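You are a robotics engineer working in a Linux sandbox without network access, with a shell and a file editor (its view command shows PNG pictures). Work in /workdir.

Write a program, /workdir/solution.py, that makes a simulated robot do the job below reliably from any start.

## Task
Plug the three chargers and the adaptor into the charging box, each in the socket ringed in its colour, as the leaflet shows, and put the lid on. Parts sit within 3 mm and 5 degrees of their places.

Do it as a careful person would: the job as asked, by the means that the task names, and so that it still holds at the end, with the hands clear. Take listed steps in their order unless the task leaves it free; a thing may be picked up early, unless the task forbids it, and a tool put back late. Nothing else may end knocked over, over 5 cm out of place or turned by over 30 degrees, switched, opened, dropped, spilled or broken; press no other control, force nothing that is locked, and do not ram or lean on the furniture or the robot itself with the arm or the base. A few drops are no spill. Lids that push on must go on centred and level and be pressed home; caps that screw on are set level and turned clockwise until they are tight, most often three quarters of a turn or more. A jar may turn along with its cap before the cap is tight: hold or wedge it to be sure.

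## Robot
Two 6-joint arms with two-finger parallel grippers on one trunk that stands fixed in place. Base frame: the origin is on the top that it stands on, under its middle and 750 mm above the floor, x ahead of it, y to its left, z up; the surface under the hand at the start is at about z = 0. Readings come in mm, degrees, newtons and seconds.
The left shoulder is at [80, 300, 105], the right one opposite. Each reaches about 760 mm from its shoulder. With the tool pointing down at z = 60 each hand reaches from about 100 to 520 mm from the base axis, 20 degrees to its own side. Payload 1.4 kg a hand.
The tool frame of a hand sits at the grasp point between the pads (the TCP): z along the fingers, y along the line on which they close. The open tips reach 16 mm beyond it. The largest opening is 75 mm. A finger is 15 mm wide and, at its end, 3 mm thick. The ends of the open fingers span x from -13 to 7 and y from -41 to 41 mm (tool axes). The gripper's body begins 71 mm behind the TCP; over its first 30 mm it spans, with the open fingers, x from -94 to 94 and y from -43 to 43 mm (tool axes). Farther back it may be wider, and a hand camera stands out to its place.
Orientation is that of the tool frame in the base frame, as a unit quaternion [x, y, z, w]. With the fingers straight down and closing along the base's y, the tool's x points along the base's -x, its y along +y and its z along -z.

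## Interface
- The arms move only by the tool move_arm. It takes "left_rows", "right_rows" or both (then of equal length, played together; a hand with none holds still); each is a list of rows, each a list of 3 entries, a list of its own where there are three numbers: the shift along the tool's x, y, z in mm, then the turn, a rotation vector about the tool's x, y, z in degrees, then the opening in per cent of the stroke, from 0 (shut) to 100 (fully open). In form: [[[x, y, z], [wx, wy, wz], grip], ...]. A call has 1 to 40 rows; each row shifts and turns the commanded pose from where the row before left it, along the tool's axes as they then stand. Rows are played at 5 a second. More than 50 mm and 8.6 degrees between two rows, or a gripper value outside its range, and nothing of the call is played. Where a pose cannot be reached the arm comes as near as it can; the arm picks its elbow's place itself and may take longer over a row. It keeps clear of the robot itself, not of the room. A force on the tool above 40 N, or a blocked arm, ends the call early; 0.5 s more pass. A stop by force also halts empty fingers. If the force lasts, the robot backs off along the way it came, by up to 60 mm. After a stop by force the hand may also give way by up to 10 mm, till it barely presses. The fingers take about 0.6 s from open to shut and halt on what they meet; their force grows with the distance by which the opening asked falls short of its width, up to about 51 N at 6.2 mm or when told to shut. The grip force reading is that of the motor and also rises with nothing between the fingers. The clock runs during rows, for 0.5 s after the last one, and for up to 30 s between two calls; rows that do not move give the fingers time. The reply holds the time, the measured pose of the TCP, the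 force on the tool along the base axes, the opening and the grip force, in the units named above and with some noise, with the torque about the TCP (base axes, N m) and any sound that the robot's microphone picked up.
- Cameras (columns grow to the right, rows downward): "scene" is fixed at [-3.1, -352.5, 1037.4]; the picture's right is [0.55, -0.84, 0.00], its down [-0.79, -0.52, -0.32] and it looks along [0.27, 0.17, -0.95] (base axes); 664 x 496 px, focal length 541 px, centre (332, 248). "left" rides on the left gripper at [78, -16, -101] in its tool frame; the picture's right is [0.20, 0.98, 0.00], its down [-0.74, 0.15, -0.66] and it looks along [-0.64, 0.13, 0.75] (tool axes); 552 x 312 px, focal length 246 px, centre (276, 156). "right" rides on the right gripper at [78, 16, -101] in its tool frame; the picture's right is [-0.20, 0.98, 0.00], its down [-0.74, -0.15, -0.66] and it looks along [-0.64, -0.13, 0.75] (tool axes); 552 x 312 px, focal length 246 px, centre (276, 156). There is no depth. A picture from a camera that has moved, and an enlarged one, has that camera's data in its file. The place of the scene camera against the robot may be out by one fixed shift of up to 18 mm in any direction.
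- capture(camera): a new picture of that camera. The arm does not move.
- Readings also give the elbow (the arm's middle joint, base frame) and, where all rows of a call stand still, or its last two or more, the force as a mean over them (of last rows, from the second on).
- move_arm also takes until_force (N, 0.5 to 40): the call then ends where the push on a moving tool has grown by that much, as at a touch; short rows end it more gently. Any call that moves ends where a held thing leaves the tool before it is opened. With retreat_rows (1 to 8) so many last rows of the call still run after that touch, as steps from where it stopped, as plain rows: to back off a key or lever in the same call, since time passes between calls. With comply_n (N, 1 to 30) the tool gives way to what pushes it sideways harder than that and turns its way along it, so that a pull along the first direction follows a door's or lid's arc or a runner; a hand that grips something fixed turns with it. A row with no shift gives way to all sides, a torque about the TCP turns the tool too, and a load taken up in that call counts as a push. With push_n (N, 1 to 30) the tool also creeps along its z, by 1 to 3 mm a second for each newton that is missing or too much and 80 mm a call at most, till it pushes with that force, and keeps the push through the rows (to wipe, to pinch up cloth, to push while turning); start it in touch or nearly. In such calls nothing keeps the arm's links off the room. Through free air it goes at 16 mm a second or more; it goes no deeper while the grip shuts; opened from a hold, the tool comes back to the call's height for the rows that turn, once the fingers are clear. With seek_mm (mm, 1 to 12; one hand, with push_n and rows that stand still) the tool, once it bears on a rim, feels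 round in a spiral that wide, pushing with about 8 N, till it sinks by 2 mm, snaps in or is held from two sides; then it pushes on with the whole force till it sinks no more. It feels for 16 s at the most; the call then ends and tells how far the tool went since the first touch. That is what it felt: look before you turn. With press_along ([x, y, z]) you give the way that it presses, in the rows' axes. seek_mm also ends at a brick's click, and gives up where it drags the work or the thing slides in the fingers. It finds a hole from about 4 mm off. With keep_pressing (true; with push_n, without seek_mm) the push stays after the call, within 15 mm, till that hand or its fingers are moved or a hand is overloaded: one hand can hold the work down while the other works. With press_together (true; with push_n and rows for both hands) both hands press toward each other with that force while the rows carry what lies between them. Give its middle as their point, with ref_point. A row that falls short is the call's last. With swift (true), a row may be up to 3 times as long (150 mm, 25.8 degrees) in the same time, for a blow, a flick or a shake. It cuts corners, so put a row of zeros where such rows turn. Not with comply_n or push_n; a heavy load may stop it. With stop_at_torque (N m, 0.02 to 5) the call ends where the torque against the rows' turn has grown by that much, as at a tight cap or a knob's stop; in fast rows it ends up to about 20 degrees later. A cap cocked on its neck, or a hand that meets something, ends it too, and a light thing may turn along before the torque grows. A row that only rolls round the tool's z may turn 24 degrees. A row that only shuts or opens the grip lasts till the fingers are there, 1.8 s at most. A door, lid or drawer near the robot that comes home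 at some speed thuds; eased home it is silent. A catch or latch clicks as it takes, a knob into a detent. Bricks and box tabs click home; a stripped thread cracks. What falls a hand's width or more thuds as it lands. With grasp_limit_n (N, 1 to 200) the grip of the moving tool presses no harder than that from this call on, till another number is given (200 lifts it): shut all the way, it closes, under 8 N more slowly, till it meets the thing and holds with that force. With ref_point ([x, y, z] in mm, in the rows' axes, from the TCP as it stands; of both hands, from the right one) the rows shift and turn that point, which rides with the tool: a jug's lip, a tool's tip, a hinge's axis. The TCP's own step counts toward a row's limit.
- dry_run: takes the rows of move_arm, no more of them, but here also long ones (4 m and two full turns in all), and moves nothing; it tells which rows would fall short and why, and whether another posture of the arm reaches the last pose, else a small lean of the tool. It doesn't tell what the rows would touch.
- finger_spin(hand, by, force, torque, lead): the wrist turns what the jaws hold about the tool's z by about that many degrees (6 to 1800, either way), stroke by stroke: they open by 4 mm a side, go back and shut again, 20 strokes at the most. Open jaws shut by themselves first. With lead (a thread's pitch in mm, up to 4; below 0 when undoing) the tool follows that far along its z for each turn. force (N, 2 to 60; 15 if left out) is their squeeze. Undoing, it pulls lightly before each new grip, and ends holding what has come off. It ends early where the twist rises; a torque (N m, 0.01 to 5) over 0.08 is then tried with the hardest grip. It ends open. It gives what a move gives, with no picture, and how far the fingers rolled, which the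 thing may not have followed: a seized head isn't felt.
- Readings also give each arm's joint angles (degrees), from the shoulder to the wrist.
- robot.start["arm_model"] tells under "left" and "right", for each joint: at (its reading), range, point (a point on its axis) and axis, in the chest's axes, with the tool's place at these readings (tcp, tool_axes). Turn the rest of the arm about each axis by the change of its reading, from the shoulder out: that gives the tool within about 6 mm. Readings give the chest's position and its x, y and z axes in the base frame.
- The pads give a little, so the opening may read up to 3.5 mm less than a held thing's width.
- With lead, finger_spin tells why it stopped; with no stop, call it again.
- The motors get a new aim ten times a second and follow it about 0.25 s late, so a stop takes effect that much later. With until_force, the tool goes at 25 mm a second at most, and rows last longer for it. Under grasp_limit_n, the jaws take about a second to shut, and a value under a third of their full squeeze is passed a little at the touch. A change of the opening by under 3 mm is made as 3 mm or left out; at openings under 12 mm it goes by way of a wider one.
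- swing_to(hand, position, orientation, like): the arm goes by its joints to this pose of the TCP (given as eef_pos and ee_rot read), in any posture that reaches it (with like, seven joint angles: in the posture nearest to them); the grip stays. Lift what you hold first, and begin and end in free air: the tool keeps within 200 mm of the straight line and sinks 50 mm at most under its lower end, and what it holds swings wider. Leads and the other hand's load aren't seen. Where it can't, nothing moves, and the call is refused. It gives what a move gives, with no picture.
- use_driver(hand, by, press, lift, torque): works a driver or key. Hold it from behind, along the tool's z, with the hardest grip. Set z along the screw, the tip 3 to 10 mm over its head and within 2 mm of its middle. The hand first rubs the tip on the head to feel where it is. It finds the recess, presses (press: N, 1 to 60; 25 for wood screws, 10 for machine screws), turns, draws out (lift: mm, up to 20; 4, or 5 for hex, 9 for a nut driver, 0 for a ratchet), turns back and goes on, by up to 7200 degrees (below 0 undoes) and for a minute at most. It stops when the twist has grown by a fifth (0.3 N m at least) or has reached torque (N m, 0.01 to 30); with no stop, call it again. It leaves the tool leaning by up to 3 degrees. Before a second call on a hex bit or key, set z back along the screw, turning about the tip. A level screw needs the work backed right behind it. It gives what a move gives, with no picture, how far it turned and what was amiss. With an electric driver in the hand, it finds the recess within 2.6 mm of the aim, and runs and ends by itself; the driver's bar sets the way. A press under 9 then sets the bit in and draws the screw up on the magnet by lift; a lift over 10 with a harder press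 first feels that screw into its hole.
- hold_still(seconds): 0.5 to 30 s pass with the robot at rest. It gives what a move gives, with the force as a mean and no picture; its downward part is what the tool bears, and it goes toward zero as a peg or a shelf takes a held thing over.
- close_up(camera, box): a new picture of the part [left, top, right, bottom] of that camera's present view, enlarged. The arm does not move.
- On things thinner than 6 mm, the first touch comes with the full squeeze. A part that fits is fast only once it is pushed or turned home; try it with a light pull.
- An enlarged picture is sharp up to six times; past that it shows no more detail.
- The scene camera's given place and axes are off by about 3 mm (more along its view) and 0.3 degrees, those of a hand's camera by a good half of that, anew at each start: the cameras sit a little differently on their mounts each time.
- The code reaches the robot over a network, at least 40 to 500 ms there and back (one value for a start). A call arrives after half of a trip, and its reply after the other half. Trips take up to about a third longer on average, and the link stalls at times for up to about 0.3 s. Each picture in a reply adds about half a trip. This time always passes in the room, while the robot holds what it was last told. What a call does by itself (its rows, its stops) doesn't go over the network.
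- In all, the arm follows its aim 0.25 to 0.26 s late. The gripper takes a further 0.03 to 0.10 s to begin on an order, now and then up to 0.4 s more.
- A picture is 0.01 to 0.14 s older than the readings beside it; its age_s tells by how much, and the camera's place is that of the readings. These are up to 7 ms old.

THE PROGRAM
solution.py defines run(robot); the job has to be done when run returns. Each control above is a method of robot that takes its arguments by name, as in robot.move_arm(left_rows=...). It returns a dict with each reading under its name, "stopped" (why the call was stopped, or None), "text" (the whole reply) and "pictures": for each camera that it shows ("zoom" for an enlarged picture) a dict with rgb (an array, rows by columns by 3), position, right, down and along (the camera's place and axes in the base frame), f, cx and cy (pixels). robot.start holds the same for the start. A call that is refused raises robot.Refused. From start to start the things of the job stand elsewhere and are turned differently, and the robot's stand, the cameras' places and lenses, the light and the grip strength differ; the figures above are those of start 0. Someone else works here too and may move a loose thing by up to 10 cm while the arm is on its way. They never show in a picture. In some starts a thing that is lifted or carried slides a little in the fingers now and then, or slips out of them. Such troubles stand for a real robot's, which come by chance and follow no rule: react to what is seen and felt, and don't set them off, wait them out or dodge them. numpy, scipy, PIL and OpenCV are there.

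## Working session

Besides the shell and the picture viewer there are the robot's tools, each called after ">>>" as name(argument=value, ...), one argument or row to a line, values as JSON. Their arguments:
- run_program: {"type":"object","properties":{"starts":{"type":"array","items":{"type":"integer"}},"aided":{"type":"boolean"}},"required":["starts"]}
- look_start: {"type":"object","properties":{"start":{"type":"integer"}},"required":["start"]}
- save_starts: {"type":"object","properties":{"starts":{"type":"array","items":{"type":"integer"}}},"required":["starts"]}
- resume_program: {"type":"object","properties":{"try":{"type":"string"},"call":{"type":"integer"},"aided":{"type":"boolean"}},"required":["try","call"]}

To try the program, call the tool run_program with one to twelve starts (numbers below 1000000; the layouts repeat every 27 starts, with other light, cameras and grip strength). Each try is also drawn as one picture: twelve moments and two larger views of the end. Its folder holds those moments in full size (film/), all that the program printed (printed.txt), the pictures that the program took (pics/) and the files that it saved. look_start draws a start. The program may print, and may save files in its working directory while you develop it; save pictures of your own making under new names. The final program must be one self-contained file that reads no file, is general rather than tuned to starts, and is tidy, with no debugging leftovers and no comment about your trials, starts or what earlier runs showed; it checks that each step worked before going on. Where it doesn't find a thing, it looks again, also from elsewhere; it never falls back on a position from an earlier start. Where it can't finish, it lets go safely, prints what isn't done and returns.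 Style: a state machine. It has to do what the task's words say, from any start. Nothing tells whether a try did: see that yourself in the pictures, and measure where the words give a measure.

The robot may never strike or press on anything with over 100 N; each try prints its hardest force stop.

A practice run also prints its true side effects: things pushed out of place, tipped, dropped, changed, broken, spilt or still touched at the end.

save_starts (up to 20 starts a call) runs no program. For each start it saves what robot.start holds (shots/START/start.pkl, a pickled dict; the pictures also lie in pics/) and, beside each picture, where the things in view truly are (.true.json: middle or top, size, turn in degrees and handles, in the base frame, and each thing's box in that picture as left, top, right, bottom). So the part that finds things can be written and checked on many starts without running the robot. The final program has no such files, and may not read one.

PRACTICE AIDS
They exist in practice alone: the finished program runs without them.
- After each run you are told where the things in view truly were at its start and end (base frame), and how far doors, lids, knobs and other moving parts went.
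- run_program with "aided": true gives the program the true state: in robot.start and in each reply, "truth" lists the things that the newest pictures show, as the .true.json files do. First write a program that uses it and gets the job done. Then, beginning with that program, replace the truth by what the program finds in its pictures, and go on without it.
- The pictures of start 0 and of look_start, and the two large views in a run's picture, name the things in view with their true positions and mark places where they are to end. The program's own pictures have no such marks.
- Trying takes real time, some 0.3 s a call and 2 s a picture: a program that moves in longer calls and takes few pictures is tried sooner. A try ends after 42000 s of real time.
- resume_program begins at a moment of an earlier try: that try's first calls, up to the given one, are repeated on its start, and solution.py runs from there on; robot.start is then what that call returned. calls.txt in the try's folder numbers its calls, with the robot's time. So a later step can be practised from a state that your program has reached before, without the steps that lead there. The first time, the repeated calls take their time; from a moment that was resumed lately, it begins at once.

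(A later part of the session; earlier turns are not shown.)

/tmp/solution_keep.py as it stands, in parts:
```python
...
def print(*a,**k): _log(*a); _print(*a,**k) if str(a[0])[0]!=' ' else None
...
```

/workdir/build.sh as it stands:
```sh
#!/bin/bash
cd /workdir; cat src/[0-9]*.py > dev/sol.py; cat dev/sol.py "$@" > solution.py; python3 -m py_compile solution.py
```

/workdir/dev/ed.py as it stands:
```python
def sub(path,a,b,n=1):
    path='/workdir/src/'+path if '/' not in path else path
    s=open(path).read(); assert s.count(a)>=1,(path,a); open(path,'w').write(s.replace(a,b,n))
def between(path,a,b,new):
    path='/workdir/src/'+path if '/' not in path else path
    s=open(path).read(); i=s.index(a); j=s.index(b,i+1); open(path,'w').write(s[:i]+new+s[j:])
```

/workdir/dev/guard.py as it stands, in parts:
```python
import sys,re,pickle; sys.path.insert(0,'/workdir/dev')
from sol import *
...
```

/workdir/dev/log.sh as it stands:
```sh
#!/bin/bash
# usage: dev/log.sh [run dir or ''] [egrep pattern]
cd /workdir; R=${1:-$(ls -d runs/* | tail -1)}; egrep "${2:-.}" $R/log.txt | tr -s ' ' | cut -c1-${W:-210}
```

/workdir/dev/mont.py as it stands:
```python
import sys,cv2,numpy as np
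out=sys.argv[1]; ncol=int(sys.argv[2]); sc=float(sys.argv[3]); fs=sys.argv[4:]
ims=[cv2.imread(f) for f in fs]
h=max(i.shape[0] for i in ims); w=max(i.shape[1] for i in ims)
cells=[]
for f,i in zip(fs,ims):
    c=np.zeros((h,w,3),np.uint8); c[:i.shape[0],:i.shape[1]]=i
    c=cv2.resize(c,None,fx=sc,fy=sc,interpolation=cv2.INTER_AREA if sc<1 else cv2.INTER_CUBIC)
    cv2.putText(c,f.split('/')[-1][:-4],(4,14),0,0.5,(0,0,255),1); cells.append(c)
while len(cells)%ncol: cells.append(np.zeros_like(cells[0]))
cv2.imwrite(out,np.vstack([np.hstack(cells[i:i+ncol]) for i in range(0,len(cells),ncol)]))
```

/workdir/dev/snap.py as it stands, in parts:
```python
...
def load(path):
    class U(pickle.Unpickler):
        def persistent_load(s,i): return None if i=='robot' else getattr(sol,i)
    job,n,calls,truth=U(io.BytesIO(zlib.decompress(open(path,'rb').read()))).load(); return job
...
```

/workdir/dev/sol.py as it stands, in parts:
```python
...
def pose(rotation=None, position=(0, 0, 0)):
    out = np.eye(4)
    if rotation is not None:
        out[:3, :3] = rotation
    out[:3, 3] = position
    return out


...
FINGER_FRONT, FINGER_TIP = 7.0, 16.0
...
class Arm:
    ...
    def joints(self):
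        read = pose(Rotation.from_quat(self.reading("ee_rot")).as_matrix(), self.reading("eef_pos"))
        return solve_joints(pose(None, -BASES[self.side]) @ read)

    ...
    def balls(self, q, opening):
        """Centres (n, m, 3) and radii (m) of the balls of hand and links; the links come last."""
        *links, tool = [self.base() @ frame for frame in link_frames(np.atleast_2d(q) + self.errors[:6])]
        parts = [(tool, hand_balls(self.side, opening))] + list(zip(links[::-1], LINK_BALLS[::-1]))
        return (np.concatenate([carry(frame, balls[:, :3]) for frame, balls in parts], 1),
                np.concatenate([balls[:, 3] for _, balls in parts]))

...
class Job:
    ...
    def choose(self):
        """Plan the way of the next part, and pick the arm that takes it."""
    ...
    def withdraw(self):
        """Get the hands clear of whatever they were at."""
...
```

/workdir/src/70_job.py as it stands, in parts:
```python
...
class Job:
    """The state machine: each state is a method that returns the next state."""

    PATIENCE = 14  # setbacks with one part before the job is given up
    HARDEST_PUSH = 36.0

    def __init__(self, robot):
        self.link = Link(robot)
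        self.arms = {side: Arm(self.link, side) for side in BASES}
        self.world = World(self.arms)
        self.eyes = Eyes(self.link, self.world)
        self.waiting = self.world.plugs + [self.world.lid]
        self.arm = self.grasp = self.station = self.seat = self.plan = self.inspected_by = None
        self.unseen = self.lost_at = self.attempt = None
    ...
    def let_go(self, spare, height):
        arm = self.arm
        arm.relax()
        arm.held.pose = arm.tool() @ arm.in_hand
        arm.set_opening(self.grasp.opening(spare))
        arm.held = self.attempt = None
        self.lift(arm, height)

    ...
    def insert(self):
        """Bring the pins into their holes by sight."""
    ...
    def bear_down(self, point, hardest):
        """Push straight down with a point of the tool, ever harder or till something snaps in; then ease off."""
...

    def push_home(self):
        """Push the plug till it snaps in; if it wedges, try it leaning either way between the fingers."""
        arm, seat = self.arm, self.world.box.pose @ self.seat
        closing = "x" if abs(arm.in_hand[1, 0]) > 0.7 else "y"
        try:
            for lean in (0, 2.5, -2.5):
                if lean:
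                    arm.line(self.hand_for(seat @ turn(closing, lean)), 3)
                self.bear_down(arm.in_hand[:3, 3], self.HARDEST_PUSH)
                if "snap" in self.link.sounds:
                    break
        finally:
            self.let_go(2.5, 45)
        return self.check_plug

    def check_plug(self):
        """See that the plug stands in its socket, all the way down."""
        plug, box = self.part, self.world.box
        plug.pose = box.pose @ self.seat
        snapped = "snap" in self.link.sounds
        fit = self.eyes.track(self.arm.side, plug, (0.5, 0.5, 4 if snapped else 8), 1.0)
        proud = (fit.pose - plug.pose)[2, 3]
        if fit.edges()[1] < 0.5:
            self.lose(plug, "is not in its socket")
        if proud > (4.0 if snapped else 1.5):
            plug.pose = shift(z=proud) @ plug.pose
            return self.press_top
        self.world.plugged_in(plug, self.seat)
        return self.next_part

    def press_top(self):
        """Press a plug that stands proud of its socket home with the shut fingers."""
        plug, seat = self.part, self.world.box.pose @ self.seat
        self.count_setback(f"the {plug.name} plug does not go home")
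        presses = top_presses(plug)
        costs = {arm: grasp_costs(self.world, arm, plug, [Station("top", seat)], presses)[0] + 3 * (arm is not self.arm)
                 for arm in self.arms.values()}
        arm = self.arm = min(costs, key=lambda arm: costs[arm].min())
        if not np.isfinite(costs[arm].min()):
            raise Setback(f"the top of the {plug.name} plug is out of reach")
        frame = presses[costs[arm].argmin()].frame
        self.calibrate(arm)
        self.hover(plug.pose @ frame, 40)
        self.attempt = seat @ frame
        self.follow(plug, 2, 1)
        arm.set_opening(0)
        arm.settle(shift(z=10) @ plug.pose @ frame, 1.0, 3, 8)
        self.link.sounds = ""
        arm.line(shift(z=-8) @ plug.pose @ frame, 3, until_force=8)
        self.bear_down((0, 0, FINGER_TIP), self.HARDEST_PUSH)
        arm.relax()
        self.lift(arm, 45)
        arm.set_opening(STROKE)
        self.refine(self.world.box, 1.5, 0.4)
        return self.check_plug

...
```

```bash
cd /workdir; cut -c1-200 runs/036_start2/log.txt; python3 dev/mont.py view/a.png 2 0.8 runs/036_start2/f*.jpg
```

```text
[171] == st  t=323 real=0
[174] == check_plug  t=330 real=5
[175]   fit blue m0.69 sh0.70 st0.93 li0.87 ha0.11 pin0/0.00 moved [ 0.7 -0.9 10.4] [-0.5  0.  -0.5] err [ 2.5 -0.3  0.3]
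[175] == press_top  t=330 real=6
[177]   fit blue m0.66 sh0.70 st0.93 li0.80 ha0.13 pin0/0.00 moved [ 0.6 -1.  -1.1] [-0.2  0.1 -0.5] err [ 2.4 -0.3 -0.8]
[181]    settle 3 [0.9 0.3 1.8] [ 0.2 -0.2 -0. ]
[182]    move {'until_force': 8} [0.4 0.  5. ] [-0.6  0.  -0.1] []
[184]    move {} [-0.4  1.1 10.8] [ 0.  -0.1 -0.2] []
[185]    move {} [-0.6 -1.  16.1] [ 0.2  0.1 -0.2] []
[186]    move {} [-0.6 -1.  19.1] [1.  0.2 0. ] ['heard: snap']
[191]   fit box m0.67 sh0.72 st0.83 li0.94 moved [-1.1 -0.9 -0.9] [ 0.1 -0.   0. ] err [ 1.5 -0.2 -0.3]
[191] == check_plug  t=357 real=29
[192]   fit blue m0.56 sh0.70 st0.91 li0.68 ha0.26 pin0/0.00 moved [ 1.1  0.1 -2.1] [-0.1 -0.6 -0. ] err [ 2.6 -0.3 -1.9]
[192] == <lambda>  t=357 real=30
```

View /workdir/view/a.png

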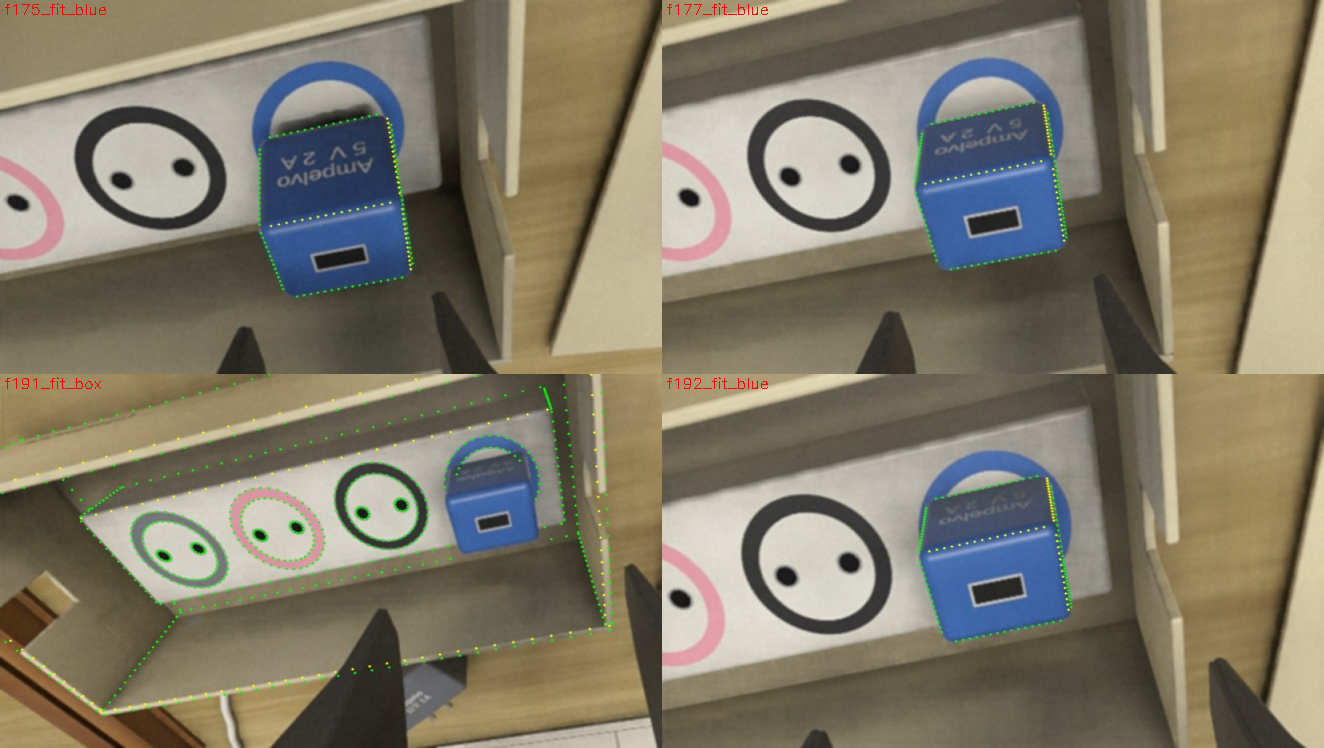

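```bash
cd /workdir; cat > /tmp/e5.py <<'EOF'
import sys; sys.path.insert(0,'/workdir/dev')
from ed import *
between('70_job.py','    def push_home(self','    def check_plug(self','''    def push_home(self):
        """Push the plug till it snaps in; one that wedges in the grip is left to be pressed from above."""
        try:
            self.bear_down(self.arm.in_hand[:3, 3], 32)
        finally:
            self.let_go(2.5, 45)
        return self.check_plug

''')
sub('70_job.py','self.bear_down((0, 0, FINGER_TIP), self.HARDEST_PUSH)','self.bear_down((0, 0, FINGER_TIP), 36)')
sub('70_job.py','    HARDEST_PUSH = 36.0\n','')
EOF
python3 /tmp/e5.py; ./build.sh dev/tail.py
```

```text
(no output)
```

>>> run_program(
  starts=[2,8,9,15,16,26],
  aided=true,
)

```text
start 2: the program ran to its end; ended at 1691 s after 814 calls; force stops 0; side effects: none; picture: runs/037_start2/film.png
truly, at the start (base frame, mm): blue charger middle [277.0, -638.0, 13.0], turned 63.0 degrees; black charger middle [156.0, -498.0, 17.0], turned -98.0 degrees; pink charger middle [1.0, -572.0, 14.0], turned -163.0 degrees; grey adaptor middle [354.0, -307.0, 20.0], turned -57.0 degrees; charging box lid middle [257.0, -83.0, 18.0], turned -7.0 degrees; leaflet middle [510.0, 290.0, 133.0], turned -90.0 degrees; leaflet middle [544.0, -280.0, 133.0], turned -90.0 degrees; charging box middle [220.0, -320.0, 41.0], turned -90.0 degrees; camera body middle [287.0, 134.0, 18.0], turned -78.0 degrees; camera bracket middle [306.0, 488.0, 9.0], turned -96.0 degrees; battery cover middle [300.0, 50.0, 8.0], turned -105.0 degrees; steel thumb nut middle [175.0, 150.0, 8.0], turned 90.0 degrees; charging box cord middle [493.0, -548.0, 21.0]; charger holder middle [264.0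, -553.0, 14.0], turned -90.0 degrees; camera battery middle [180.0, 60.0, 14.0], turned -15.0 degrees
truly, at the end (base frame, mm): blue charger middle [220.0, -232.0, 42.0], turned 90.0 degrees; black charger middle [220.0, -284.0, 46.0], turned 90.0 degrees; grey adaptor middle [220.0, -404.0, 43.0], turned 90.0 degrees; charging box lid middle [220.0, -320.0, 94.0], turned -90.0 degrees; charging box middle [220.0, -320.0, 41.0], turned -90.0 degrees; charger holder middle [268.0, -564.0, 14.0], turned -91.0 degrees; leaflet middle [544.0, -280.0, 133.0], turned -90.0 degrees; steel thumb nut middle [175.0, 150.0, 8.0], turned 90.0 degrees; charging box cord middle [493.0, -548.0, 21.0]; leaflet middle [514.0, 290.0, 133.0], turned -91.0 degrees; camera body middle [287.0, 134.0, 18.0], turned -78.0 degrees; camera battery middle [180.0, 60.0, 14.0], turned -15.0 degrees; battery cover middle [300.0, 50.0, 8.0], turned -105.0 degrees
setback inspect the black part is not where it was; setback inspect the black part is not where it was; setback set_down the grey part met something on its way down; setback set_down the grey part met something on its way down; setback set_down the grey part met something on its way down; setback set_down the grey part met something on its way down; setback set_down the holder part is not where it was; setback inspect the lid part is not where it was;

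start 8: the program ran to its end; ended at 979 s after 392 calls; force stops 0; side effects: none; picture: runs/037_start8/film.png
truly, at the start (base frame, mm): blue charger middle [409.0, -161.0, 13.0], turned 0.0 degrees; black charger middle [393.0, -442.0, 17.0], turned -68.0 degrees; pink charger middle [146.0, -245.0, 14.0], turned 59.0 degrees; grey adaptor middle [201.0, -463.0, 20.0], turned -35.0 degrees; charging box lid middle [264.0, 123.0, 18.0], turned 7.0 degrees; camera body middle [337.0, 334.0, 18.0], turned -78.0 degrees; battery cover middle [350.0, 250.0, 8.0], turned -105.0 degrees; charger holder middle [320.0, -355.0, 14.0], turned -90.0 degrees; charging box cord middle [543.0, -348.0, 21.0]; camera battery middle [230.0, 260.0, 14.0], turned -15.0 degrees; steel thumb nut middle [225.0, 350.0, 8.0], turned 90.0 degrees; charging box middle [270.0, -120.0, 41.0], turned -90.0 degrees; leaflet middle [559.0, 490.0, 133.0], turned -90.0 degrees; leaflet middle [596.0, -100.0, 133.0], turned -90.0 degrees; charging box plug middle [687.0, -420.0, 160.0], turned -90.0 degrees; camera bracket middle [356.0, 688.0, 9.0], turned -96.0 degrees
truly, at the end (base frame, mm): blue charger middle [275.0, -36.0, 42.0], turned 99.0 degrees; black charger middle [283.0, -88.0, 46.0], turned -81.0 degrees; pink charger middle [148.0, -250.0, 14.0], turned 44.0 degrees; grey adaptor middle [201.0, -463.0, 20.0], turned -35.0 degrees; charging box lid middle [264.0, 123.0, 18.0], turned 7.0 degrees; charger holder middle [320.0, -355.0, 14.0], turned -90.0 degrees; steel thumb nut middle [225.0, 350.0, 8.0], turned 90.0 degrees; camera body middle [337.0, 334.0, 18.0], turned -78.0 degrees; camera battery middle [230.0, 260.0, 14.0], turned -15.0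 degrees; charging box middle [289.0, -123.0, 41.0], turned -81.0 degrees; battery cover middle [350.0, 250.0, 8.0], turned -105.0 degrees; charging box cord middle [564.0, -355.0, 21.0]; leaflet middle [559.0, 490.0, 133.0], turned -90.0 degrees; charging box plug middle [687.0, -420.0, 160.0], turned -90.0 degrees; leaflet middle [596.0, -100.0, 133.0], turned -90.0 degrees
setback set_down the pink part met something on its way down; setback set_down the pink part met something on its way down; setback set_down the pink part met something on its way down; setback set_down the pink part met something on its way down; setback set_down the pink part met something on its way down; setback set_down the pink part met something on its way down; setback set_down the right arm was stopped on its way: stopped in row 15 (right hand): the arm was blocked; the commanded pose is now the measured one; setback set_down the pink part met something on its way down; setback set_down the pink part met something on its way down; setback set_down the pink part met something on its way down; setback set_down the pink part met something on its way down; setback set_down the right arm was stopped on its way: stopped in row 5 (right hand): the arm was blocked; the commanded pose is now the measured one; setback set_down the pink part met something on its way down; setback set_down the pink part met something on its way down; setback set_down the right arm was stopped on its way: stopped in row 21 (right hand): the arm was blocked; the commanded pose is now the measured one; Giving up: the right arm was stopped on its way: stopped in row 21 (right hand): the arm was blocked; the commanded pose is now the measured one.
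Not done: the pink part, the grey part, the lid part.

start 9: the program ran to its end; ended at 664 s after 465 calls; force stops 0; side effects: none; picture: runs/037_start9/film.png
truly, at the start (base frame, mm): blue charger middle [388.0, -202.0, 13.0], turned 91.0 degrees; black charger middle [425.0, -405.0, 17.0], turned 129.0 degrees; pink charger middle [385.0, -327.0, 14.0], turned -96.0 degrees; grey adaptor middle [48.0, -496.0, 20.0], turned 81.0 degrees; charging box lid middle [338.0, -68.0, 18.0], turned -6.0 degrees; leaflet middle [559.0, 290.0, 133.0], turned -90.0 degrees; charging box middle [270.0, -320.0, 41.0], turned -90.0 degrees; leaflet middle [596.0, -273.0, 133.0], turned -90.0 degrees; camera body middle [337.0, 134.0, 18.0], turned -78.0 degrees; camera bracket middle [356.0, 488.0, 9.0], turned -96.0 degrees; wrist cuff middle [235.0, 440.0, 44.0], turned -82.0 degrees; steel thumb nut middle [225.0, 150.0, 8.0], turned 90.0 degrees; battery cover middle [350.0, 50.0, 8.0], turned -105.0 degrees; charger holder middle [320.0, -555.0, 14.0], turned -90.0 degrees; camera battery middle [230.0, 60.0, 14.0], turned -15.0 degrees; charging box cord middle [543.0, -548.0, 21.0]
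truly, at the end (base frame, mm): charging box lid middle [270.0, -321.0, 94.0], turned -90.0 degrees; wrist cuff middle [235.0, 440.0, 44.0], turned -82.0 degrees; charging box middle [270.0, -320.0, 41.0], turned -90.0 degrees; camera bracket middle [356.0, 488.0, 9.0], turned -96.0 degrees; charger holder middle [320.0, -555.0, 14.0], turned -90.0 degrees; leaflet middle [596.0, -273.0, 133.0], turned -90.0 degrees; camera body middle [337.0, 134.0, 18.0], turned -78.0 degrees; charging box cord middle [543.0, -548.0, 21.0]; leaflet middle [559.0, 290.0, 133.0], turned -90.0 degrees; camera battery middle [230.0, 60.0, 14.0], turned -15.0 degrees

start 15: the program ran to its end; ended at 710 s after 424 calls; force stops 0; side effects: none; picture: runs/037_start15/film.png
truly, at the start (base frame, mm): blue charger middle [388.0, 137.0, 13.0], turned -39.0 degrees; black charger middle [177.0, -211.0, 19.0], turned 99.0 degrees; pink charger middle [294.0, -101.0, 14.0], turned 120.0 degrees; grey adaptor middle [365.0, -268.0, 20.0], turned 83.0 degrees; charging box lid middle [255.0, 307.0, 18.0], turned 4.0 degrees; battery cover middle [350.0, 450.0, 8.0], turned -105.0 degrees; charger holder middle [320.0, -155.0, 14.0], turned -90.0 degrees; charging box cord middle [543.0, -148.0, 21.0]; camera battery middle [230.0, 460.0, 14.0], turned -15.0 degrees; leaflet middle [585.0, 119.0, 133.0], turned -90.0 degrees; charging box middle [270.0, 80.0, 41.0], turned -90.0 degrees; camera body middle [337.0, 534.0, 18.0], turned -78.0 degrees; leaflet middle [559.0, 690.0, 133.0], turned -90.0 degrees
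truly, at the end (base frame, mm): blue charger middle [270.0, 168.0, 42.0], turned -90.0 degrees; black charger middle [270.0, 117.0, 46.0], turned 90.0 degrees; pink charger middle [307.0, -327.0, 14.0], turned 0.0 degrees; grey adaptor middle [365.0, -268.0, 20.0], turned 83.0 degrees; charging box lid middle [255.0, 307.0, 18.0], turned 4.0 degrees; camera battery middle [230.0, 460.0, 14.0], turned -15.0 degrees; battery cover middle [350.0, 450.0, 8.0], turned -105.0 degrees; camera body middle [337.0, 534.0, 18.0], turned -78.0 degrees; charger holder middle [320.0, -155.0, 14.0], turned -90.0 degrees; charging box cord middle [543.0, -148.0, 21.0]; charging box middle [270.0, 80.0, 41.0], turned -90.0 degrees; leaflet middle [559.0, 690.0, 133.0], turned -90.0 degrees
: the arm was blocked (forearm on something outside); the commanded pose is now the measured one; setback inspect the right arm was stopped on its way: stopped in row 5 (right hand): the arm was blocked (forearm on something outside); the commanded pose is now the measured one; setback inspect the right arm was stopped on its way: stopped in row 4 (right hand): the arm was blocked (forearm on something outside); the commanded pose is now the measured one; setback inspect the right arm was stopped on its way: stopped in row 5 (right hand): the arm was blocked (forearm on something outside); the commanded pose is now the measured one; setback inspect the right arm was stopped on its way: stopped in row 5 (right hand): the arm was blocked (forearm on something outside); the commanded pose is now the measured one; setback inspect the right arm was stopped on its way: stopped in row 5 (right hand): the arm was blocked (forearm on something outside); the commanded pose is now the measured one; setback inspect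 the right arm was stopped on its way: stopped in row 5 (right hand): the arm was blocked (forearm on something outside); the commanded pose is now the measured one; setback inspect the right arm was stopped on its way: stopped in row 5 (right hand): the arm was blocked (forearm on something outside); the commanded pose is now the measured one; setback inspect the right arm was stopped on its way: stopped in row 5 (right hand): the arm was blocked (forearm on something outside); the commanded pose is now the measured one; setback inspect the right arm was stopped on its way: stopped in row 5 (right hand): the arm was blocked (forearm on something outside); the commanded pose is now the measured one; setback inspect the right arm was stopped on its way: stopped in row 5 (right hand): the arm was blocked (forearm on something outside); the commanded pose is now the measured one; setback inspect the right arm was stopped on its way: stopped in row 5 (right hand): the arm was blocked (forearm on something outside); the commanded pose is now the measured one; setback inspect the right arm was stopped on its way: stopped in row 5 (right hand): the arm was blocked (forearm on something outside); the commanded pose is now the measured one; Giving up: the right arm was stopped on its way: stopped in row 5 (right hand): the arm was blocked (forearm on something outside); the commanded pose is now the measured one.
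Not done: the pink part, the grey part, the lid part.

start 16: the program ran to its end; ended at 897 s after 743 calls; force stops 0; side effects: none; picture: runs/037_start16/film.png
truly, at the start (base frame, mm): blue charger middle [386.0, -555.0, 35.0], turned 180.0 degrees; black charger middle [64.0, -599.0, 17.0], turned -27.0 degrees; pink charger middle [346.0, -271.0, 14.0], turned 76.0 degrees; grey adaptor middle [240.0, -555.0, 36.0], turned 180.0 degrees; charging box lid middle [261.0, -80.0, 18.0], turned -13.0 degrees; leaflet middle [509.0, 290.0, 133.0], turned -90.0 degrees; leaflet middle [530.0, -226.0, 133.0], turned -91.0 degrees; charging box middle [220.0, -320.0, 41.0], turned -90.0 degrees; camera body middle [287.0, 134.0, 18.0], turned -78.0 degrees; camera bracket middle [306.0, 488.0, 9.0], turned -96.0 degrees; battery cover middle [300.0, 50.0, 8.0], turned -105.0 degrees; steel thumb nut middle [175.0, 150.0, 8.0], turned 90.0 degrees; charging box cord middle [493.0, -548.0, 21.0]; charger holder middle [270.0, -555.0, 14.0], turned -90.0 degrees; camera battery middle [180.0, 60.0, 14.0], turned -15.0 degrees; charging box plug middle [637.0, -620.0, 160.0], turned -90.0 degrees
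truly, at the end (base frame, mm): blue charger middle [220.0, -232.0, 42.0], turned -90.0 degrees; black charger middle [220.0, -284.0, 46.0], turned 90.0 degrees; pink charger middle [220.0, -336.0, 44.0], turned 90.0 degrees; grey adaptor middle [220.0, -404.0, 43.0], turned 90.0 degrees; charging box lid middle [220.0, -321.0, 94.0], turned -90.0 degrees; charging box middle [220.0, -320.0, 41.0], turned -90.0 degrees; charger holder middle [270.0, -553.0, 14.0], turned -90.0 degrees; leaflet middle [530.0, -226.0, 133.0], turned -91.0 degrees; charging box cord middle [493.0, -548.0, 21.0]; steel thumb nut middle [175.0, 150.0, 8.0], turned 90.0 degrees; leaflet middle [509.0, 290.0, 133.0], turned -90.0 degrees; camera body middle [287.0, 134.0, 18.0], turned -78.0 degrees; camera battery middle [180.0, 60.0, 14.0], turned -15.0 degrees
setback scout not found: holder, grey, blue; setback take the pink part is not where it was;

start 26: the program ran to its end; ended at 768 s after 528 calls; force stops 0; side effects: none; picture: runs/037_start26/film.png
truly, at the start (base frame, mm): blue charger middle [135.0, -604.0, 13.0], turned 178.0 degrees; black charger middle [417.0, -464.0, 17.0], turned -51.0 degrees; pink charger middle [236.0, -591.0, 14.0], turned 31.0 degrees; grey adaptor middle [99.0, -509.0, 20.0], turned -144.0 degrees; charging box lid middle [253.0, -181.0, 18.0], turned 11.0 degrees; camera bracket middle [356.0, 388.0, 9.0], turned -96.0 degrees; leaflet middle [559.0, 190.0, 133.0], turned -90.0 degrees; wrist cuff middle [235.0, 340.0, 44.0], turned -82.0 degrees; leaflet middle [576.0, -385.0, 133.0], turned -90.0 degrees; charging box middle [270.0, -420.0, 41.0], turned -90.0 degrees; battery cover middle [350.0, -50.0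, 8.0], turned -105.0 degrees; camera body middle [337.0, 34.0, 18.0], turned -78.0 degrees; steel thumb nut middle [225.0, 50.0, 8.0], turned 90.0 degrees; camera battery middle [230.0, -40.0, 14.0], turned -15.0 degrees; charger holder middle [320.0, -655.0, 14.0], turned -90.0 degrees; charging box cord middle [543.0, -648.0, 21.0]
truly, at the end (base frame, mm): charging box lid middle [270.0, -420.0, 94.0], turned -90.0 degrees; charging box middle [270.0, -420.0, 41.0], turned -90.0 degrees; marker block middle [240.0, 435.0, 16.0], turned -100.0 degrees; wrist cuff middle [235.0, 340.0, 44.0], turned -82.0 degrees; camera bracket middle [356.0, 388.0, 9.0], turned -96.0 degrees; leaflet middle [576.0, -385.0, 133.0], turned -90.0 degrees; charger holder middle [320.0, -656.0, 14.0], turned -90.0 degrees; camera battery middle [230.0, -40.0, 14.0], turned -15.0 degrees; battery cover middle [350.0, -50.0, 8.0], turned -105.0 degrees; charging box cord middle [543.0, -648.0, 21.0]; steel thumb nut middle [225.0, 50.0, 8.0], turned 90.0 degrees
setback set_down the grey part met something on its way down;
```

```bash
cd /workdir; cat dev/around.sh; grep -n "== choose" runs/037_start8/log.txt | tail -30 | head -3; awk '/take pink/{f=1} f' runs/037_start8/log.txt | head -60 | cut -c1-220
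```

```text
#!/bin/bash
# usage: dev/around.sh run [lines before] [nth setback count] -> log lines before the first setbacks
cd /workdir; W=${W:-175} dev/log.sh runs/$1 | egrep -v '== (choose|withdraw|next_part|bring)| settle | cal ' | grep -m${3:-1} -B${2:-12} -A${4:-0} 'SETBACK'
41:[45] == choose  t=97 real=100
56:[71] == choose  t=144 real=144
60:[75] == choose  t=156 real=156
[244] == take pink right w36 tilt -4 q[ 47. -13.  52.  71.   4. -89.] t=607 real=642
[247]   fit pink m0.62 sh0.84 st0.82 li0.89 ha0.21 pin24/0.62 moved [-2.1 -0.8  0.5] [-0.2  0.2 -0.4] err [-4.2  1.   0.7]
[248]    settle 1 [ 0.2  0.7 -0.3] [ 0.3 -0.  -0.2]
[249]    move {'until_force': 14} [ 0.1 -0.6  1.3] [-0.1  0.  -0.1] []
[250]   fit pink m0.56 sh0.72 st0.79 li0.88 ha0.20 pin17/0.37 moved [ 0.3  0.9 -0.2] [-0.1  0.  -0.3] err [-3.9  1.9  0.5]
[250]    settle 0 [ 0.1  0.2 -2.2] [-0.3  0.4 -0.4]
[252] == bring  t=635 real=652
[253] == set_down table [ 316. -450.   14.] tilt -2 q[-36.  27.   6.  72.  14. -53.] t=635 real=657
[259]    settle 4 [ 0.3 -0.9  1.3] [-0.2 -0.1  0.1]
[260]    move {'until_force': 8} [0.  0.5 0.4] [ 0.1 -0.6 -0.5] ["stopped in row 11 (right hand): the force on the tool changed by as much as was asked; the commanded pose now lies on the row's line, as far along as the 
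[260] !! SETBACK the pink part met something on its way down
[260] == withdraw  t=657 real=676
[264] == choose  t=665 real=683
[264] == bring  t=665 real=683
[265] == set_down table [ 150. -556.   14.] tilt -2 q[-83. -11.  50.  32.  10.  54.] t=665 real=688
[270]    settle 4 [ 0.5 -0.4  0.7] [-0.2 -0.   0.1]
[271]    move {'until_force': 8} [0.1 0.  0.1] [-0.2  0.1  0. ] ["stopped in row 11 (right hand): the force on the tool changed by as much as was asked; the commanded pose now lies on the row's line, as far along as the 
[271] !! SETBACK the pink part met something on its way down
[271] == withdraw  t=682 real=700
[275] == choose  t=690 real=707
[275] == bring  t=690 real=707
[276] == set_down table [ 436. -530.   14.] tilt -2 q[-40.  41. -17.  61.  20.   5.] t=690 real=711
[280]    settle 3 [-0.6 -0.  -0.1] [-0.2  0.2 -0. ]
[281]    move {'until_force': 8} [-1.9  1.8 -0.4] [0.3 0.4 0.3] ["stopped in row 12 (right hand): the force on the tool changed by as much as was asked; the commanded pose now lies on the row's line, as far along as the 
[281] !! SETBACK the pink part met something on its way down
[281] == withdraw  t=708 real=725
[285] == choose  t=716 real=732
[285] == bring  t=716 real=732
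[286] == set_down table [  76. -530.   14.] tilt -2 q[-94.  13.  25.  66.  14. -51.] t=716 real=737
[287]    move {} [ 0.8 -0.1  0.6] [ 0.2 -0.1  0.3] ['the right forearm leant on something, up to 6 N']
[288]    move {} [ 1.   0.1 -0.1] [ 0.2 -0.2  0.3] ['the right forearm leant on something, up to 6 N']
[288]    settle 1 [-0.  -0.3  0.1] [-0.3  0.  -0. ]
[289]    move {'until_force': 8} [ 0.5  2.  -0.3] [0.1 0.1 0.1] ['the right forearm leant on something, up to 16 N', "stopped in row 8 (right hand): the force on the tool changed by as much as was asked; the commanded po
[289] !! SETBACK the pink part met something on its way down
[289] == withdraw  t=731 real=750
[293]    move {} [-0.4 -0.5 -2. ] [ 0.3  0.1 -0.1] ['the right forearm leant on something, up to 11 N']
[293] == choose  t=739 real=757
[293] == bring  t=739 real=757
[294] == set_down table [  50. -536.   14.] tilt -2 q[-110.  -12.   49.   40.   17.   27.] t=739 real=762
[297]    settle 2 [-0.6 -0.1  0.9] [0.  0.1 0.3]
[298]    move {'until_force': 8} [0.8 1.3 0.4] [-0.4  0.  -0.1] ["stopped in row 8 (right hand): the force on the tool changed by as much as was asked; the commanded pose now lies on the row's line, as far along as the t
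[298] !! SETBACK the pink part met something on its way down
[298] == withdraw  t=752 real=771
[302] == choose  t=759 real=778
[302] == bring  t=759 real=778
[303] == set_down table [ 460. -479.   14.] tilt -2 q[-28.  21.  16.  31.   2.  77.] t=759 real=783
[308]    settle 4 [ 1.4 -1.5  2.5] [-0.1 -0.4  0.1]
[309]    move {'until_force': 8} [-1.5 -1.   5.3] [-0.8  1.4  0. ] []
[309] !! SETBACK the pink part met something on its way down
[309] == withdraw  t=776 real=796
[313] == choose  t=784 real=803
[313] == bring  t=784 real=803
[314] == set_down table [ 179. -540.   14.] tilt -2 q[-69.  22.  13.  70.  13. -56.] t=784 real=808
[315]    move {} [-0.8 -0.3 -1.2] [0.2 0.  0.2] ['the right forearm leant on something, up to 13 N', 'stopped in row 15 (right hand): the arm was blocked; the commanded pose is now the measured one']
[315] !! SETBACK the right arm was stopped on its way: stopped in row 15 (right hand): the arm was blocked; the commanded pose is now the measured one
[315] == withdraw  t=790 real=811
[319] == choose  t=797 real=817
[319] == bring  t=797 real=817
[320] == set_down table [ 250. -556.   14.] tilt -2 q[-60.  -4.  44.  28.   2.  75.] t=797 real=822
[323]    settle 2 [-0.1  0.3 -1.3] [0.  0.1 0.2]
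```

View /workdir/runs/037_start8/film.png

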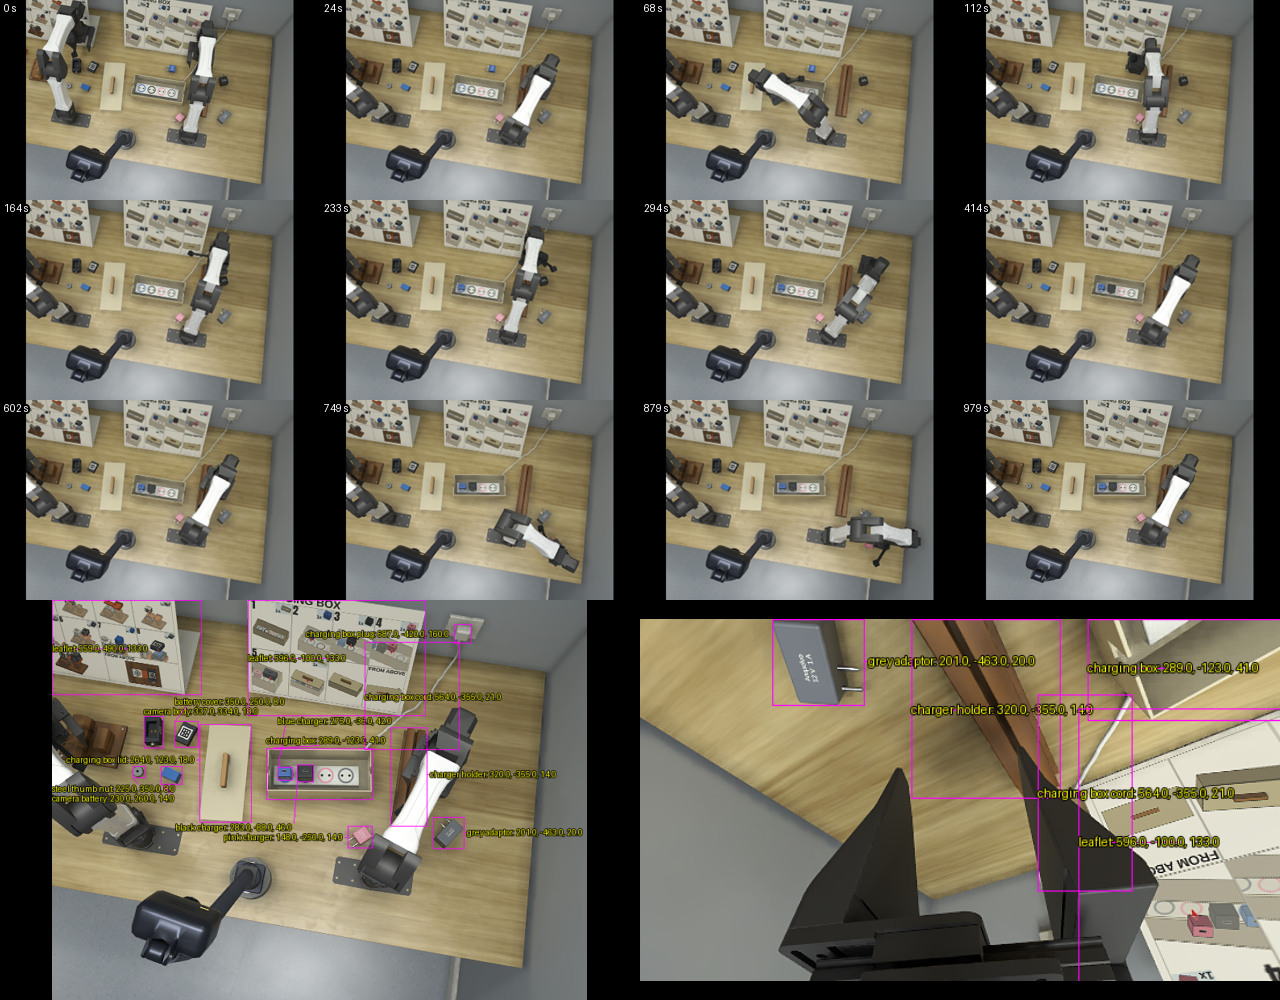

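```bash
cd /workdir; cat dev/snap.py; grep -c "leant" runs/0[23]*/log.txt | grep -v ":0"; awk '/== take pink/{f=1} f' runs/037_start8/log.txt | grep -n "leant" | cut -c1-140 | head -20; echo; grep -n -B14 -m1 "SETBACK" runs/037_start15/log.txt | cut -c1-260
```

```text
import sys,pickle,zlib,io; sys.path.insert(0,'/workdir/dev')
import sol; from sol import *
np.set_printoptions(precision=1,suppress=True,linewidth=170)
def load(path):
    class U(pickle.Unpickler):
        def persistent_load(s,i): return None if i=='robot' else getattr(sol,i)
    job,n,calls,truth=U(io.BytesIO(zlib.decompress(open(path,'rb').read()))).load(); return job
def tilt(T): return round(math.degrees(math.atan2(T[2,0],-T[2,2])))
def chain(job,p=None):
    w=job.world; p=p or job.part; keep=p.pose; out=''
    r=Regrasps(w,p,True,0)
    for k in range(5):
        c,arm,g=r.first_grasp()
        if not np.isfinite(c): out+=' NONE'; break
        c2,stn=r.next_station(arm,g); c0=grasp_costs(w,arm,p,[Station('table',p.pose)],[g])[0,0]; c1=grasp_costs(w,arm,p,[stn],[g])[0,0]
        out+=f"\n ({c:.1f}) {arm.side[0].upper()} w{g.width} {tilt(p.pose@g.frame)}[{c0:.1f}] > {stn.kind} {stn.pose[:2,3].round()} yaw {heading(stn.pose):.0f} {tilt(stn.pose@g.frame)}[{c1:.1f}] q{np.degrees(arm.solve(stn.pose@g.frame)).round()}"; p.pose=stn.pose
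        if stn.final: break
    p.pose=keep; return out
if __name__=='__main__':
    for f in sys.argv[1:]: print(f,chain(load(f)))
runs/037_start15/log.txt:63
runs/037_start8/log.txt:10
30:[287]    move {} [ 0.8 -0.1  0.6] [ 0.2 -0.1  0.3] ['the right forearm leant on something, up to 6 N']
31:[288]    move {} [ 1.   0.1 -0.1] [ 0.2 -0.2  0.3] ['the right forearm leant on something, up to 6 N']
33:[289]    move {'until_force': 8} [ 0.5  2.  -0.3] [0.1 0.1 0.1] ['the right forearm leant on something, up to 16 N', "stopped in row 8 (r
36:[293]    move {} [-0.4 -0.5 -2. ] [ 0.3  0.1 -0.1] ['the right forearm leant on something, up to 11 N']
54:[315]    move {} [-0.8 -0.3 -1.2] [0.2 0.  0.2] ['the right forearm leant on something, up to 13 N', 'stopped in row 15 (right hand): the
82:[350]    move {'until_force': 8} [-0.1  1.3 -1. ] [0.3 0.2 0.2] ['the right forearm leant on something, up to 5 N', "stopped in row 9 (ri
85:[354]    move {} [-0.2 -0.1 -0.8] [ 0.2 -0.1  0.1] ['the right forearm leant on something, up to 10 N']
89:[356]    move {} [ 0.1 -1.2  0.1] [-0.3  0.  -0.2] ['the right forearm leant on something, up to 19 N', 'stopped in row 5 (right hand): t
109:[382]    move {} [ 0.4 -0.8 -0.3] [ 0.4 -0.3 -0.3] ['the right forearm leant on something, up to 18 N', 'stopped in row 21 (right hand):
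113:[387]    move {} [ 1.7  1.1 -0.6] [0.2 0.2 0.1] ['the right forearm leant on something, up to 4 N']

112-[141]   fit blue m0.67 sh0.69 st0.96 li0.85 ha0.31 pin0/0.00 moved [0.  1.2 0.3] [0.1 0.2 0. ] err [ 0.3 -0.5 -0.2]
113-[141] == next_part  t=245 real=253
114-[141] == choose  t=245 real=253
115-[141] == inspect  t=245 real=263
116-[145]   fit holder m0.57 sh0.47 st0.82 li0.96 moved [-5.6  1.7 -1.8] [-0.   0.2  0.1] err [-5.6 -0.7 -0.5]
117-[146]   identify black m0.74 sh1.00 st0.94 li0.98 ha0.59 pin48/0.92 moved [-0.4  0.2 -0.9] [ 0.   0.1 -2.2] err [-4.7 -0.7 -0.5]
118-[146] == choose  t=263 real=275
119-[147] == take black right w40 tilt -13 q[ 38. -29.  56.  49.  -5.  26.] t=263 real=292
120-[150]   fit black m0.65 sh0.96 st0.86 li0.89 ha0.37 pin48/0.80 moved [2.8 0.9 0.2] [ 0.  -0.   0.8] err [-2.   0.3 -0.4]
121-[152]    settle 2 [ 0.5 -0.1  1.3] [ 0.2 -0.1 -0.3]
122-[153]    move {'until_force': 14} [-0.3 -0.2  1.5] [-0.3  0.  -0.3] []
123-[154]   fit black m0.55 sh0.90 st0.78 li0.84 ha0.33 pin48/0.75 moved [ 0.2 -0.8 -0.1] [0.2 0.1 1.2] err [-1.8 -0.3 -0.5]
124-[155]    settle 1 [ 0.4  0.4 -0.2] [0.2 0.1 0.5]
125-[157]    move {} [ 1.   0.1 -0.4] [0.5 0.5 0.1] ['stopped in row 5 (right hand): the held thing left the tool; the commanded pose is now the measured one']
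126:[157] !! SETBACK the right arm was stopped on its way: stopped in row 5 (right hand): the held thing left the tool; the commanded pose is now the measured one
```

View /workdir/runs/037_start15/film.png

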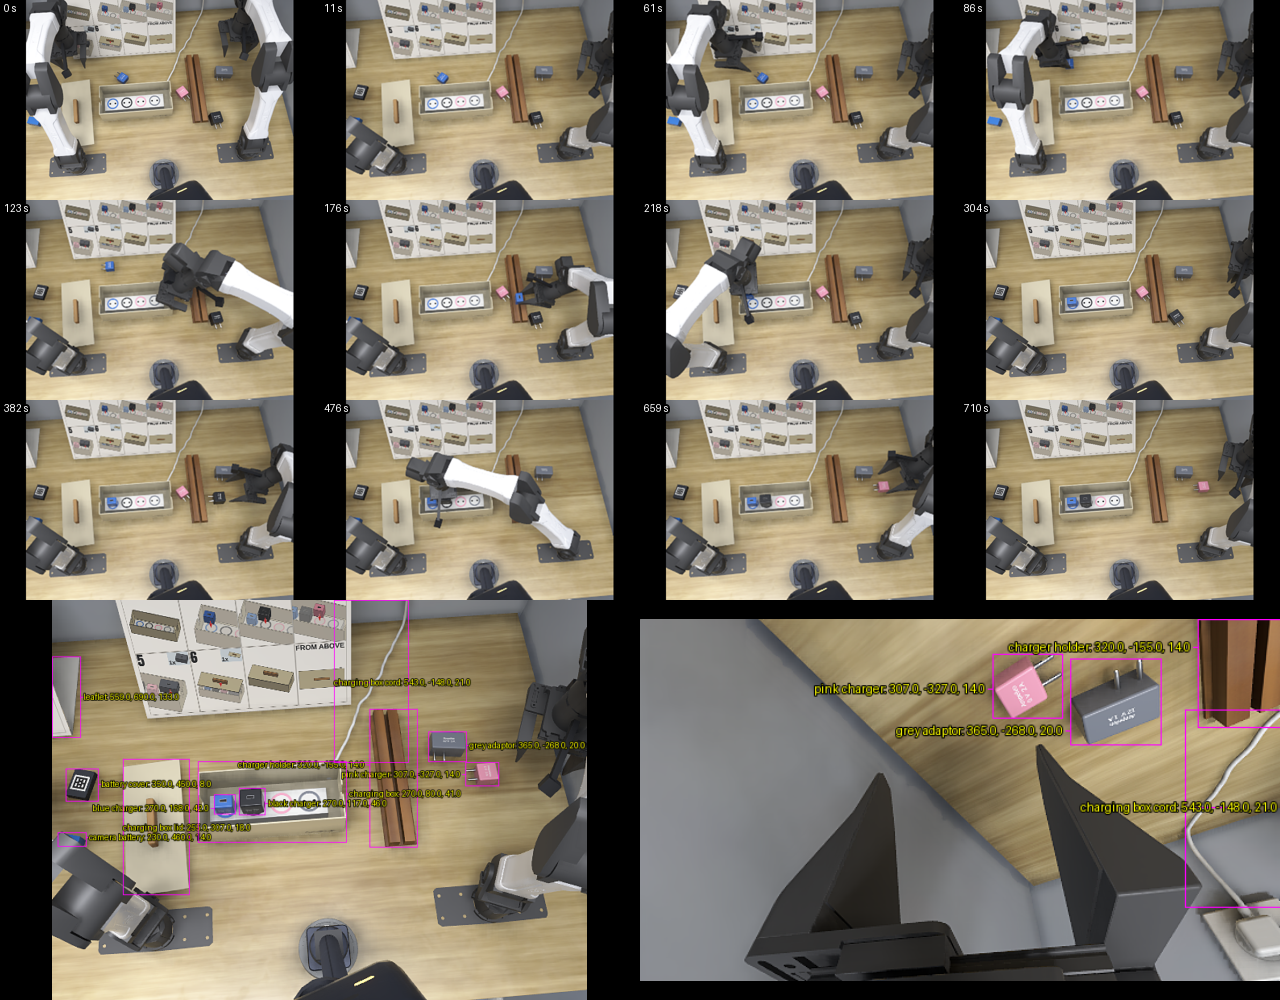

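```bash
cd /workdir; grep -n "leant" runs/037_start15/log.txt | head -3 | cut -c1-200; grep -n -B8 -m1 leant runs/037_start15/log.txt | cut -c1-200; cd dev; cat > /tmp/w1.py <<'EOF'
import sys,glob; sys.path.insert(0,'/workdir/dev')
from snap import *
for r in sorted(glob.glob('/workdir/runs/03[17]_start*')):
    S=sorted(glob.glob(r+'/snap_*choose.bin'),key=lambda p:int(p.split('snap_')[1].split('_')[0]))
    j=load(S[0]); j2=load(S[-1]); print(r[-11:],'box y %.0f'%j.world.box.pose[1,3],'side',j.world.table.side,j2.world.table.side,'side-box %.0f'%(j.world.table.side-j.world.box.pose[1,3]))
for r,calls in (('037_start8',(289,315,356,382)),('037_start15',None)):
    S=sorted(glob.glob(f'/workdir/runs/{r}/snap_*withdraw.bin'),key=lambda p:int(p.split('snap_')[1].split('_')[0]))
    for s in S[:16] if calls else S[1:5]:
        n=int(s.split('snap_')[1].split('_')[0])
        if calls and n not in calls: continue
        j=load(s); a=j.arms['right']; P,R=a.balls(a.joints(),40); y=P[0,:,1]-R; k=y.argmin()
        print(r,n,np.degrees(a.joints()).round(),'min y %.0f'%y[k],P[0,k],R[k].round(),k-len(R),'links',y[-13:].round(),a.errors[6:9])
EOF
python3 /tmp/w1.py
```

```text
263:[335]    move {} [1.2 1.4 0.8] [0.2 0.5 0. ] ['the right forearm leant on something, up to 38 N', 'hardest press of base, trunk or arm so far: 34 N', 'stopped in row 16 (right hand): the arm was b
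273:[341]    move {} [-1.1  1.   0.9] [ 1.   0.8 -0.1] ['the right forearm leant on something, up to 35 N', 'hardest press of base, trunk or arm so far: 34 N', 'stopped in row 4 (right hand): the arm 
283:[347]    move {} [0.9 1.3 1. ] [ 0.5  0.9 -0.3] ['the right forearm leant on something, up to 34 N', 'hardest press of base, trunk or arm so far: 34 N', 'stopped in row 4 (right hand): the arm was
255-[325]   held pink m0.49 sh0.89 st0.77 li0.58 ha0.00 pin48/0.69 moved [-0.6  0.3  0. ] [-0.2 -0.  -0.3] err [-0.6 -0.2 -0.1] true [290.0, -105.0, 39.0] 91
256-[325] == bring  t=548 real=596
257-[326] == set_down table [ 300. -321.   14.] tilt -36 q[  7.  -1.  40.  53. -36.  97.] t=548 real=602
258-[328]   held pink m0.65 sh0.90 st0.82 li0.84 ha0.00 pin48/0.74 moved [ 0.6  0.9 -2.1] [-0.9  0.1 -0.2] err [-5.  -3.5  0.7] true [307.0, -321.0, 50.0] 89
259-[329]    settle 1 [-0.6 -0.1  0.5] [0.2 0.1 0.2]
260-[330]    move {'until_force': 8} [-0.8  0.   5.1] [ 1.7  1.4 -0.4] []
261-[333] == choose  t=566 real=614
262-[333] == inspect  t=566 real=615
263:[335]    move {} [1.2 1.4 0.8] [0.2 0.5 0. ] ['the right forearm leant on something, up to 38 N', 'hardest press of base, trunk or arm so far: 34 N', 'stopped in row 16 (right hand): the arm was b
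/031_start0 box y -119 side -696.0 -696.0 side-box -577
031_start13 box y -321 side -896.0 -896.0 side-box -575
/031_start2 box y -321 side -900.0 -900.0 side-box -579
/031_start5 box y 81 side -509.6 -492.0 side-box -590
/031_start8 box y -120 side -692.0 -692.0 side-box -572
/031_start9 box y -315 side -896.0 -896.0 side-box -581
037_start15 box y 80 side -1000.0 -1000.0 side-box -1080
037_start16 box y -321 side -900.0 -900.0 side-box -579
/037_start2 box y -321 side -900.0 -900.0 side-box -579
037_start26 box y -421 side -1000.0 -1000.0 side-box -579
/037_start8 box y -120 side -692.0 -692.0 side-box -572
/037_start9 box y -315 side -896.0 -896.0 side-box -581
037_start8 289 [-94.  12.  22.  70.  14. -51.] min y -666 [  62.6 -623.3  221.8] 43.0 -22 links [-662. -483. -517. -550. -583. -616. -649. -370. -380. -389. -398. -408. -417.] [ 4.9 -0.9 -1.8]
037_start8 315 [-63.  14.   1.  80.  11. -38.] min y -658 [ 241.1 -614.8  299.8] 43.0 -22 links [-658. -468. -502. -537. -571. -606. -640. -369. -379. -389. -399. -409. -419.] [ 4.9 -0.9 -1.8]
037_start8 356 [-77.   9.   8.  83.   9. -63.] min y -658 [ 131.5 -615.8  309.7] 42.0 -13 links [-658. -456. -493. -530. -568. -605. -642. -368. -374. -381. -388. -394. -401.] [ 4.9 -0.9 -1.8]
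037_start15 161 [ 37. -30.  34.  72.  -4.  23.] min y -407 [ -28.5 -365.4  333.8] 42.0 -1 links [-244. -374. -350. -327. -303. -279. -256. -343. -356. -369. -382. -395. -407.] [ 4.1 -1.4 -0.4]
037_start15 335 [-26.   8.  13.  85.  18.  51.] min y -516 [ 322.7 -472.6  260.3] 43.0 -22 links [-485. -396. -412. -429. -445. -462. -479. -355. -358. -361. -364. -367. -370.] [ 4.1 -1.4 -0.4]
037_start15 341 [-26.   7.  15.  83.  20.  49.] min y -516 [ 321.9 -472.4  256.5] 43.0 -22 links [-485. -395. -412. -428. -445. -462. -478. -355. -358. -361. -364. -367. -370.] [ 4.1 -1.4 -0.4]
037_start15 347 [-26.   7.  15.  82.  22.  48.] min y -515 [ 320.3 -472.   254.6] 43.0 -22 links [-485. -394. -411. -428. -444. -461. -477. -355. -358. -360. -363. -366. -369.] [ 4.1 -1.4 -0.4]
```

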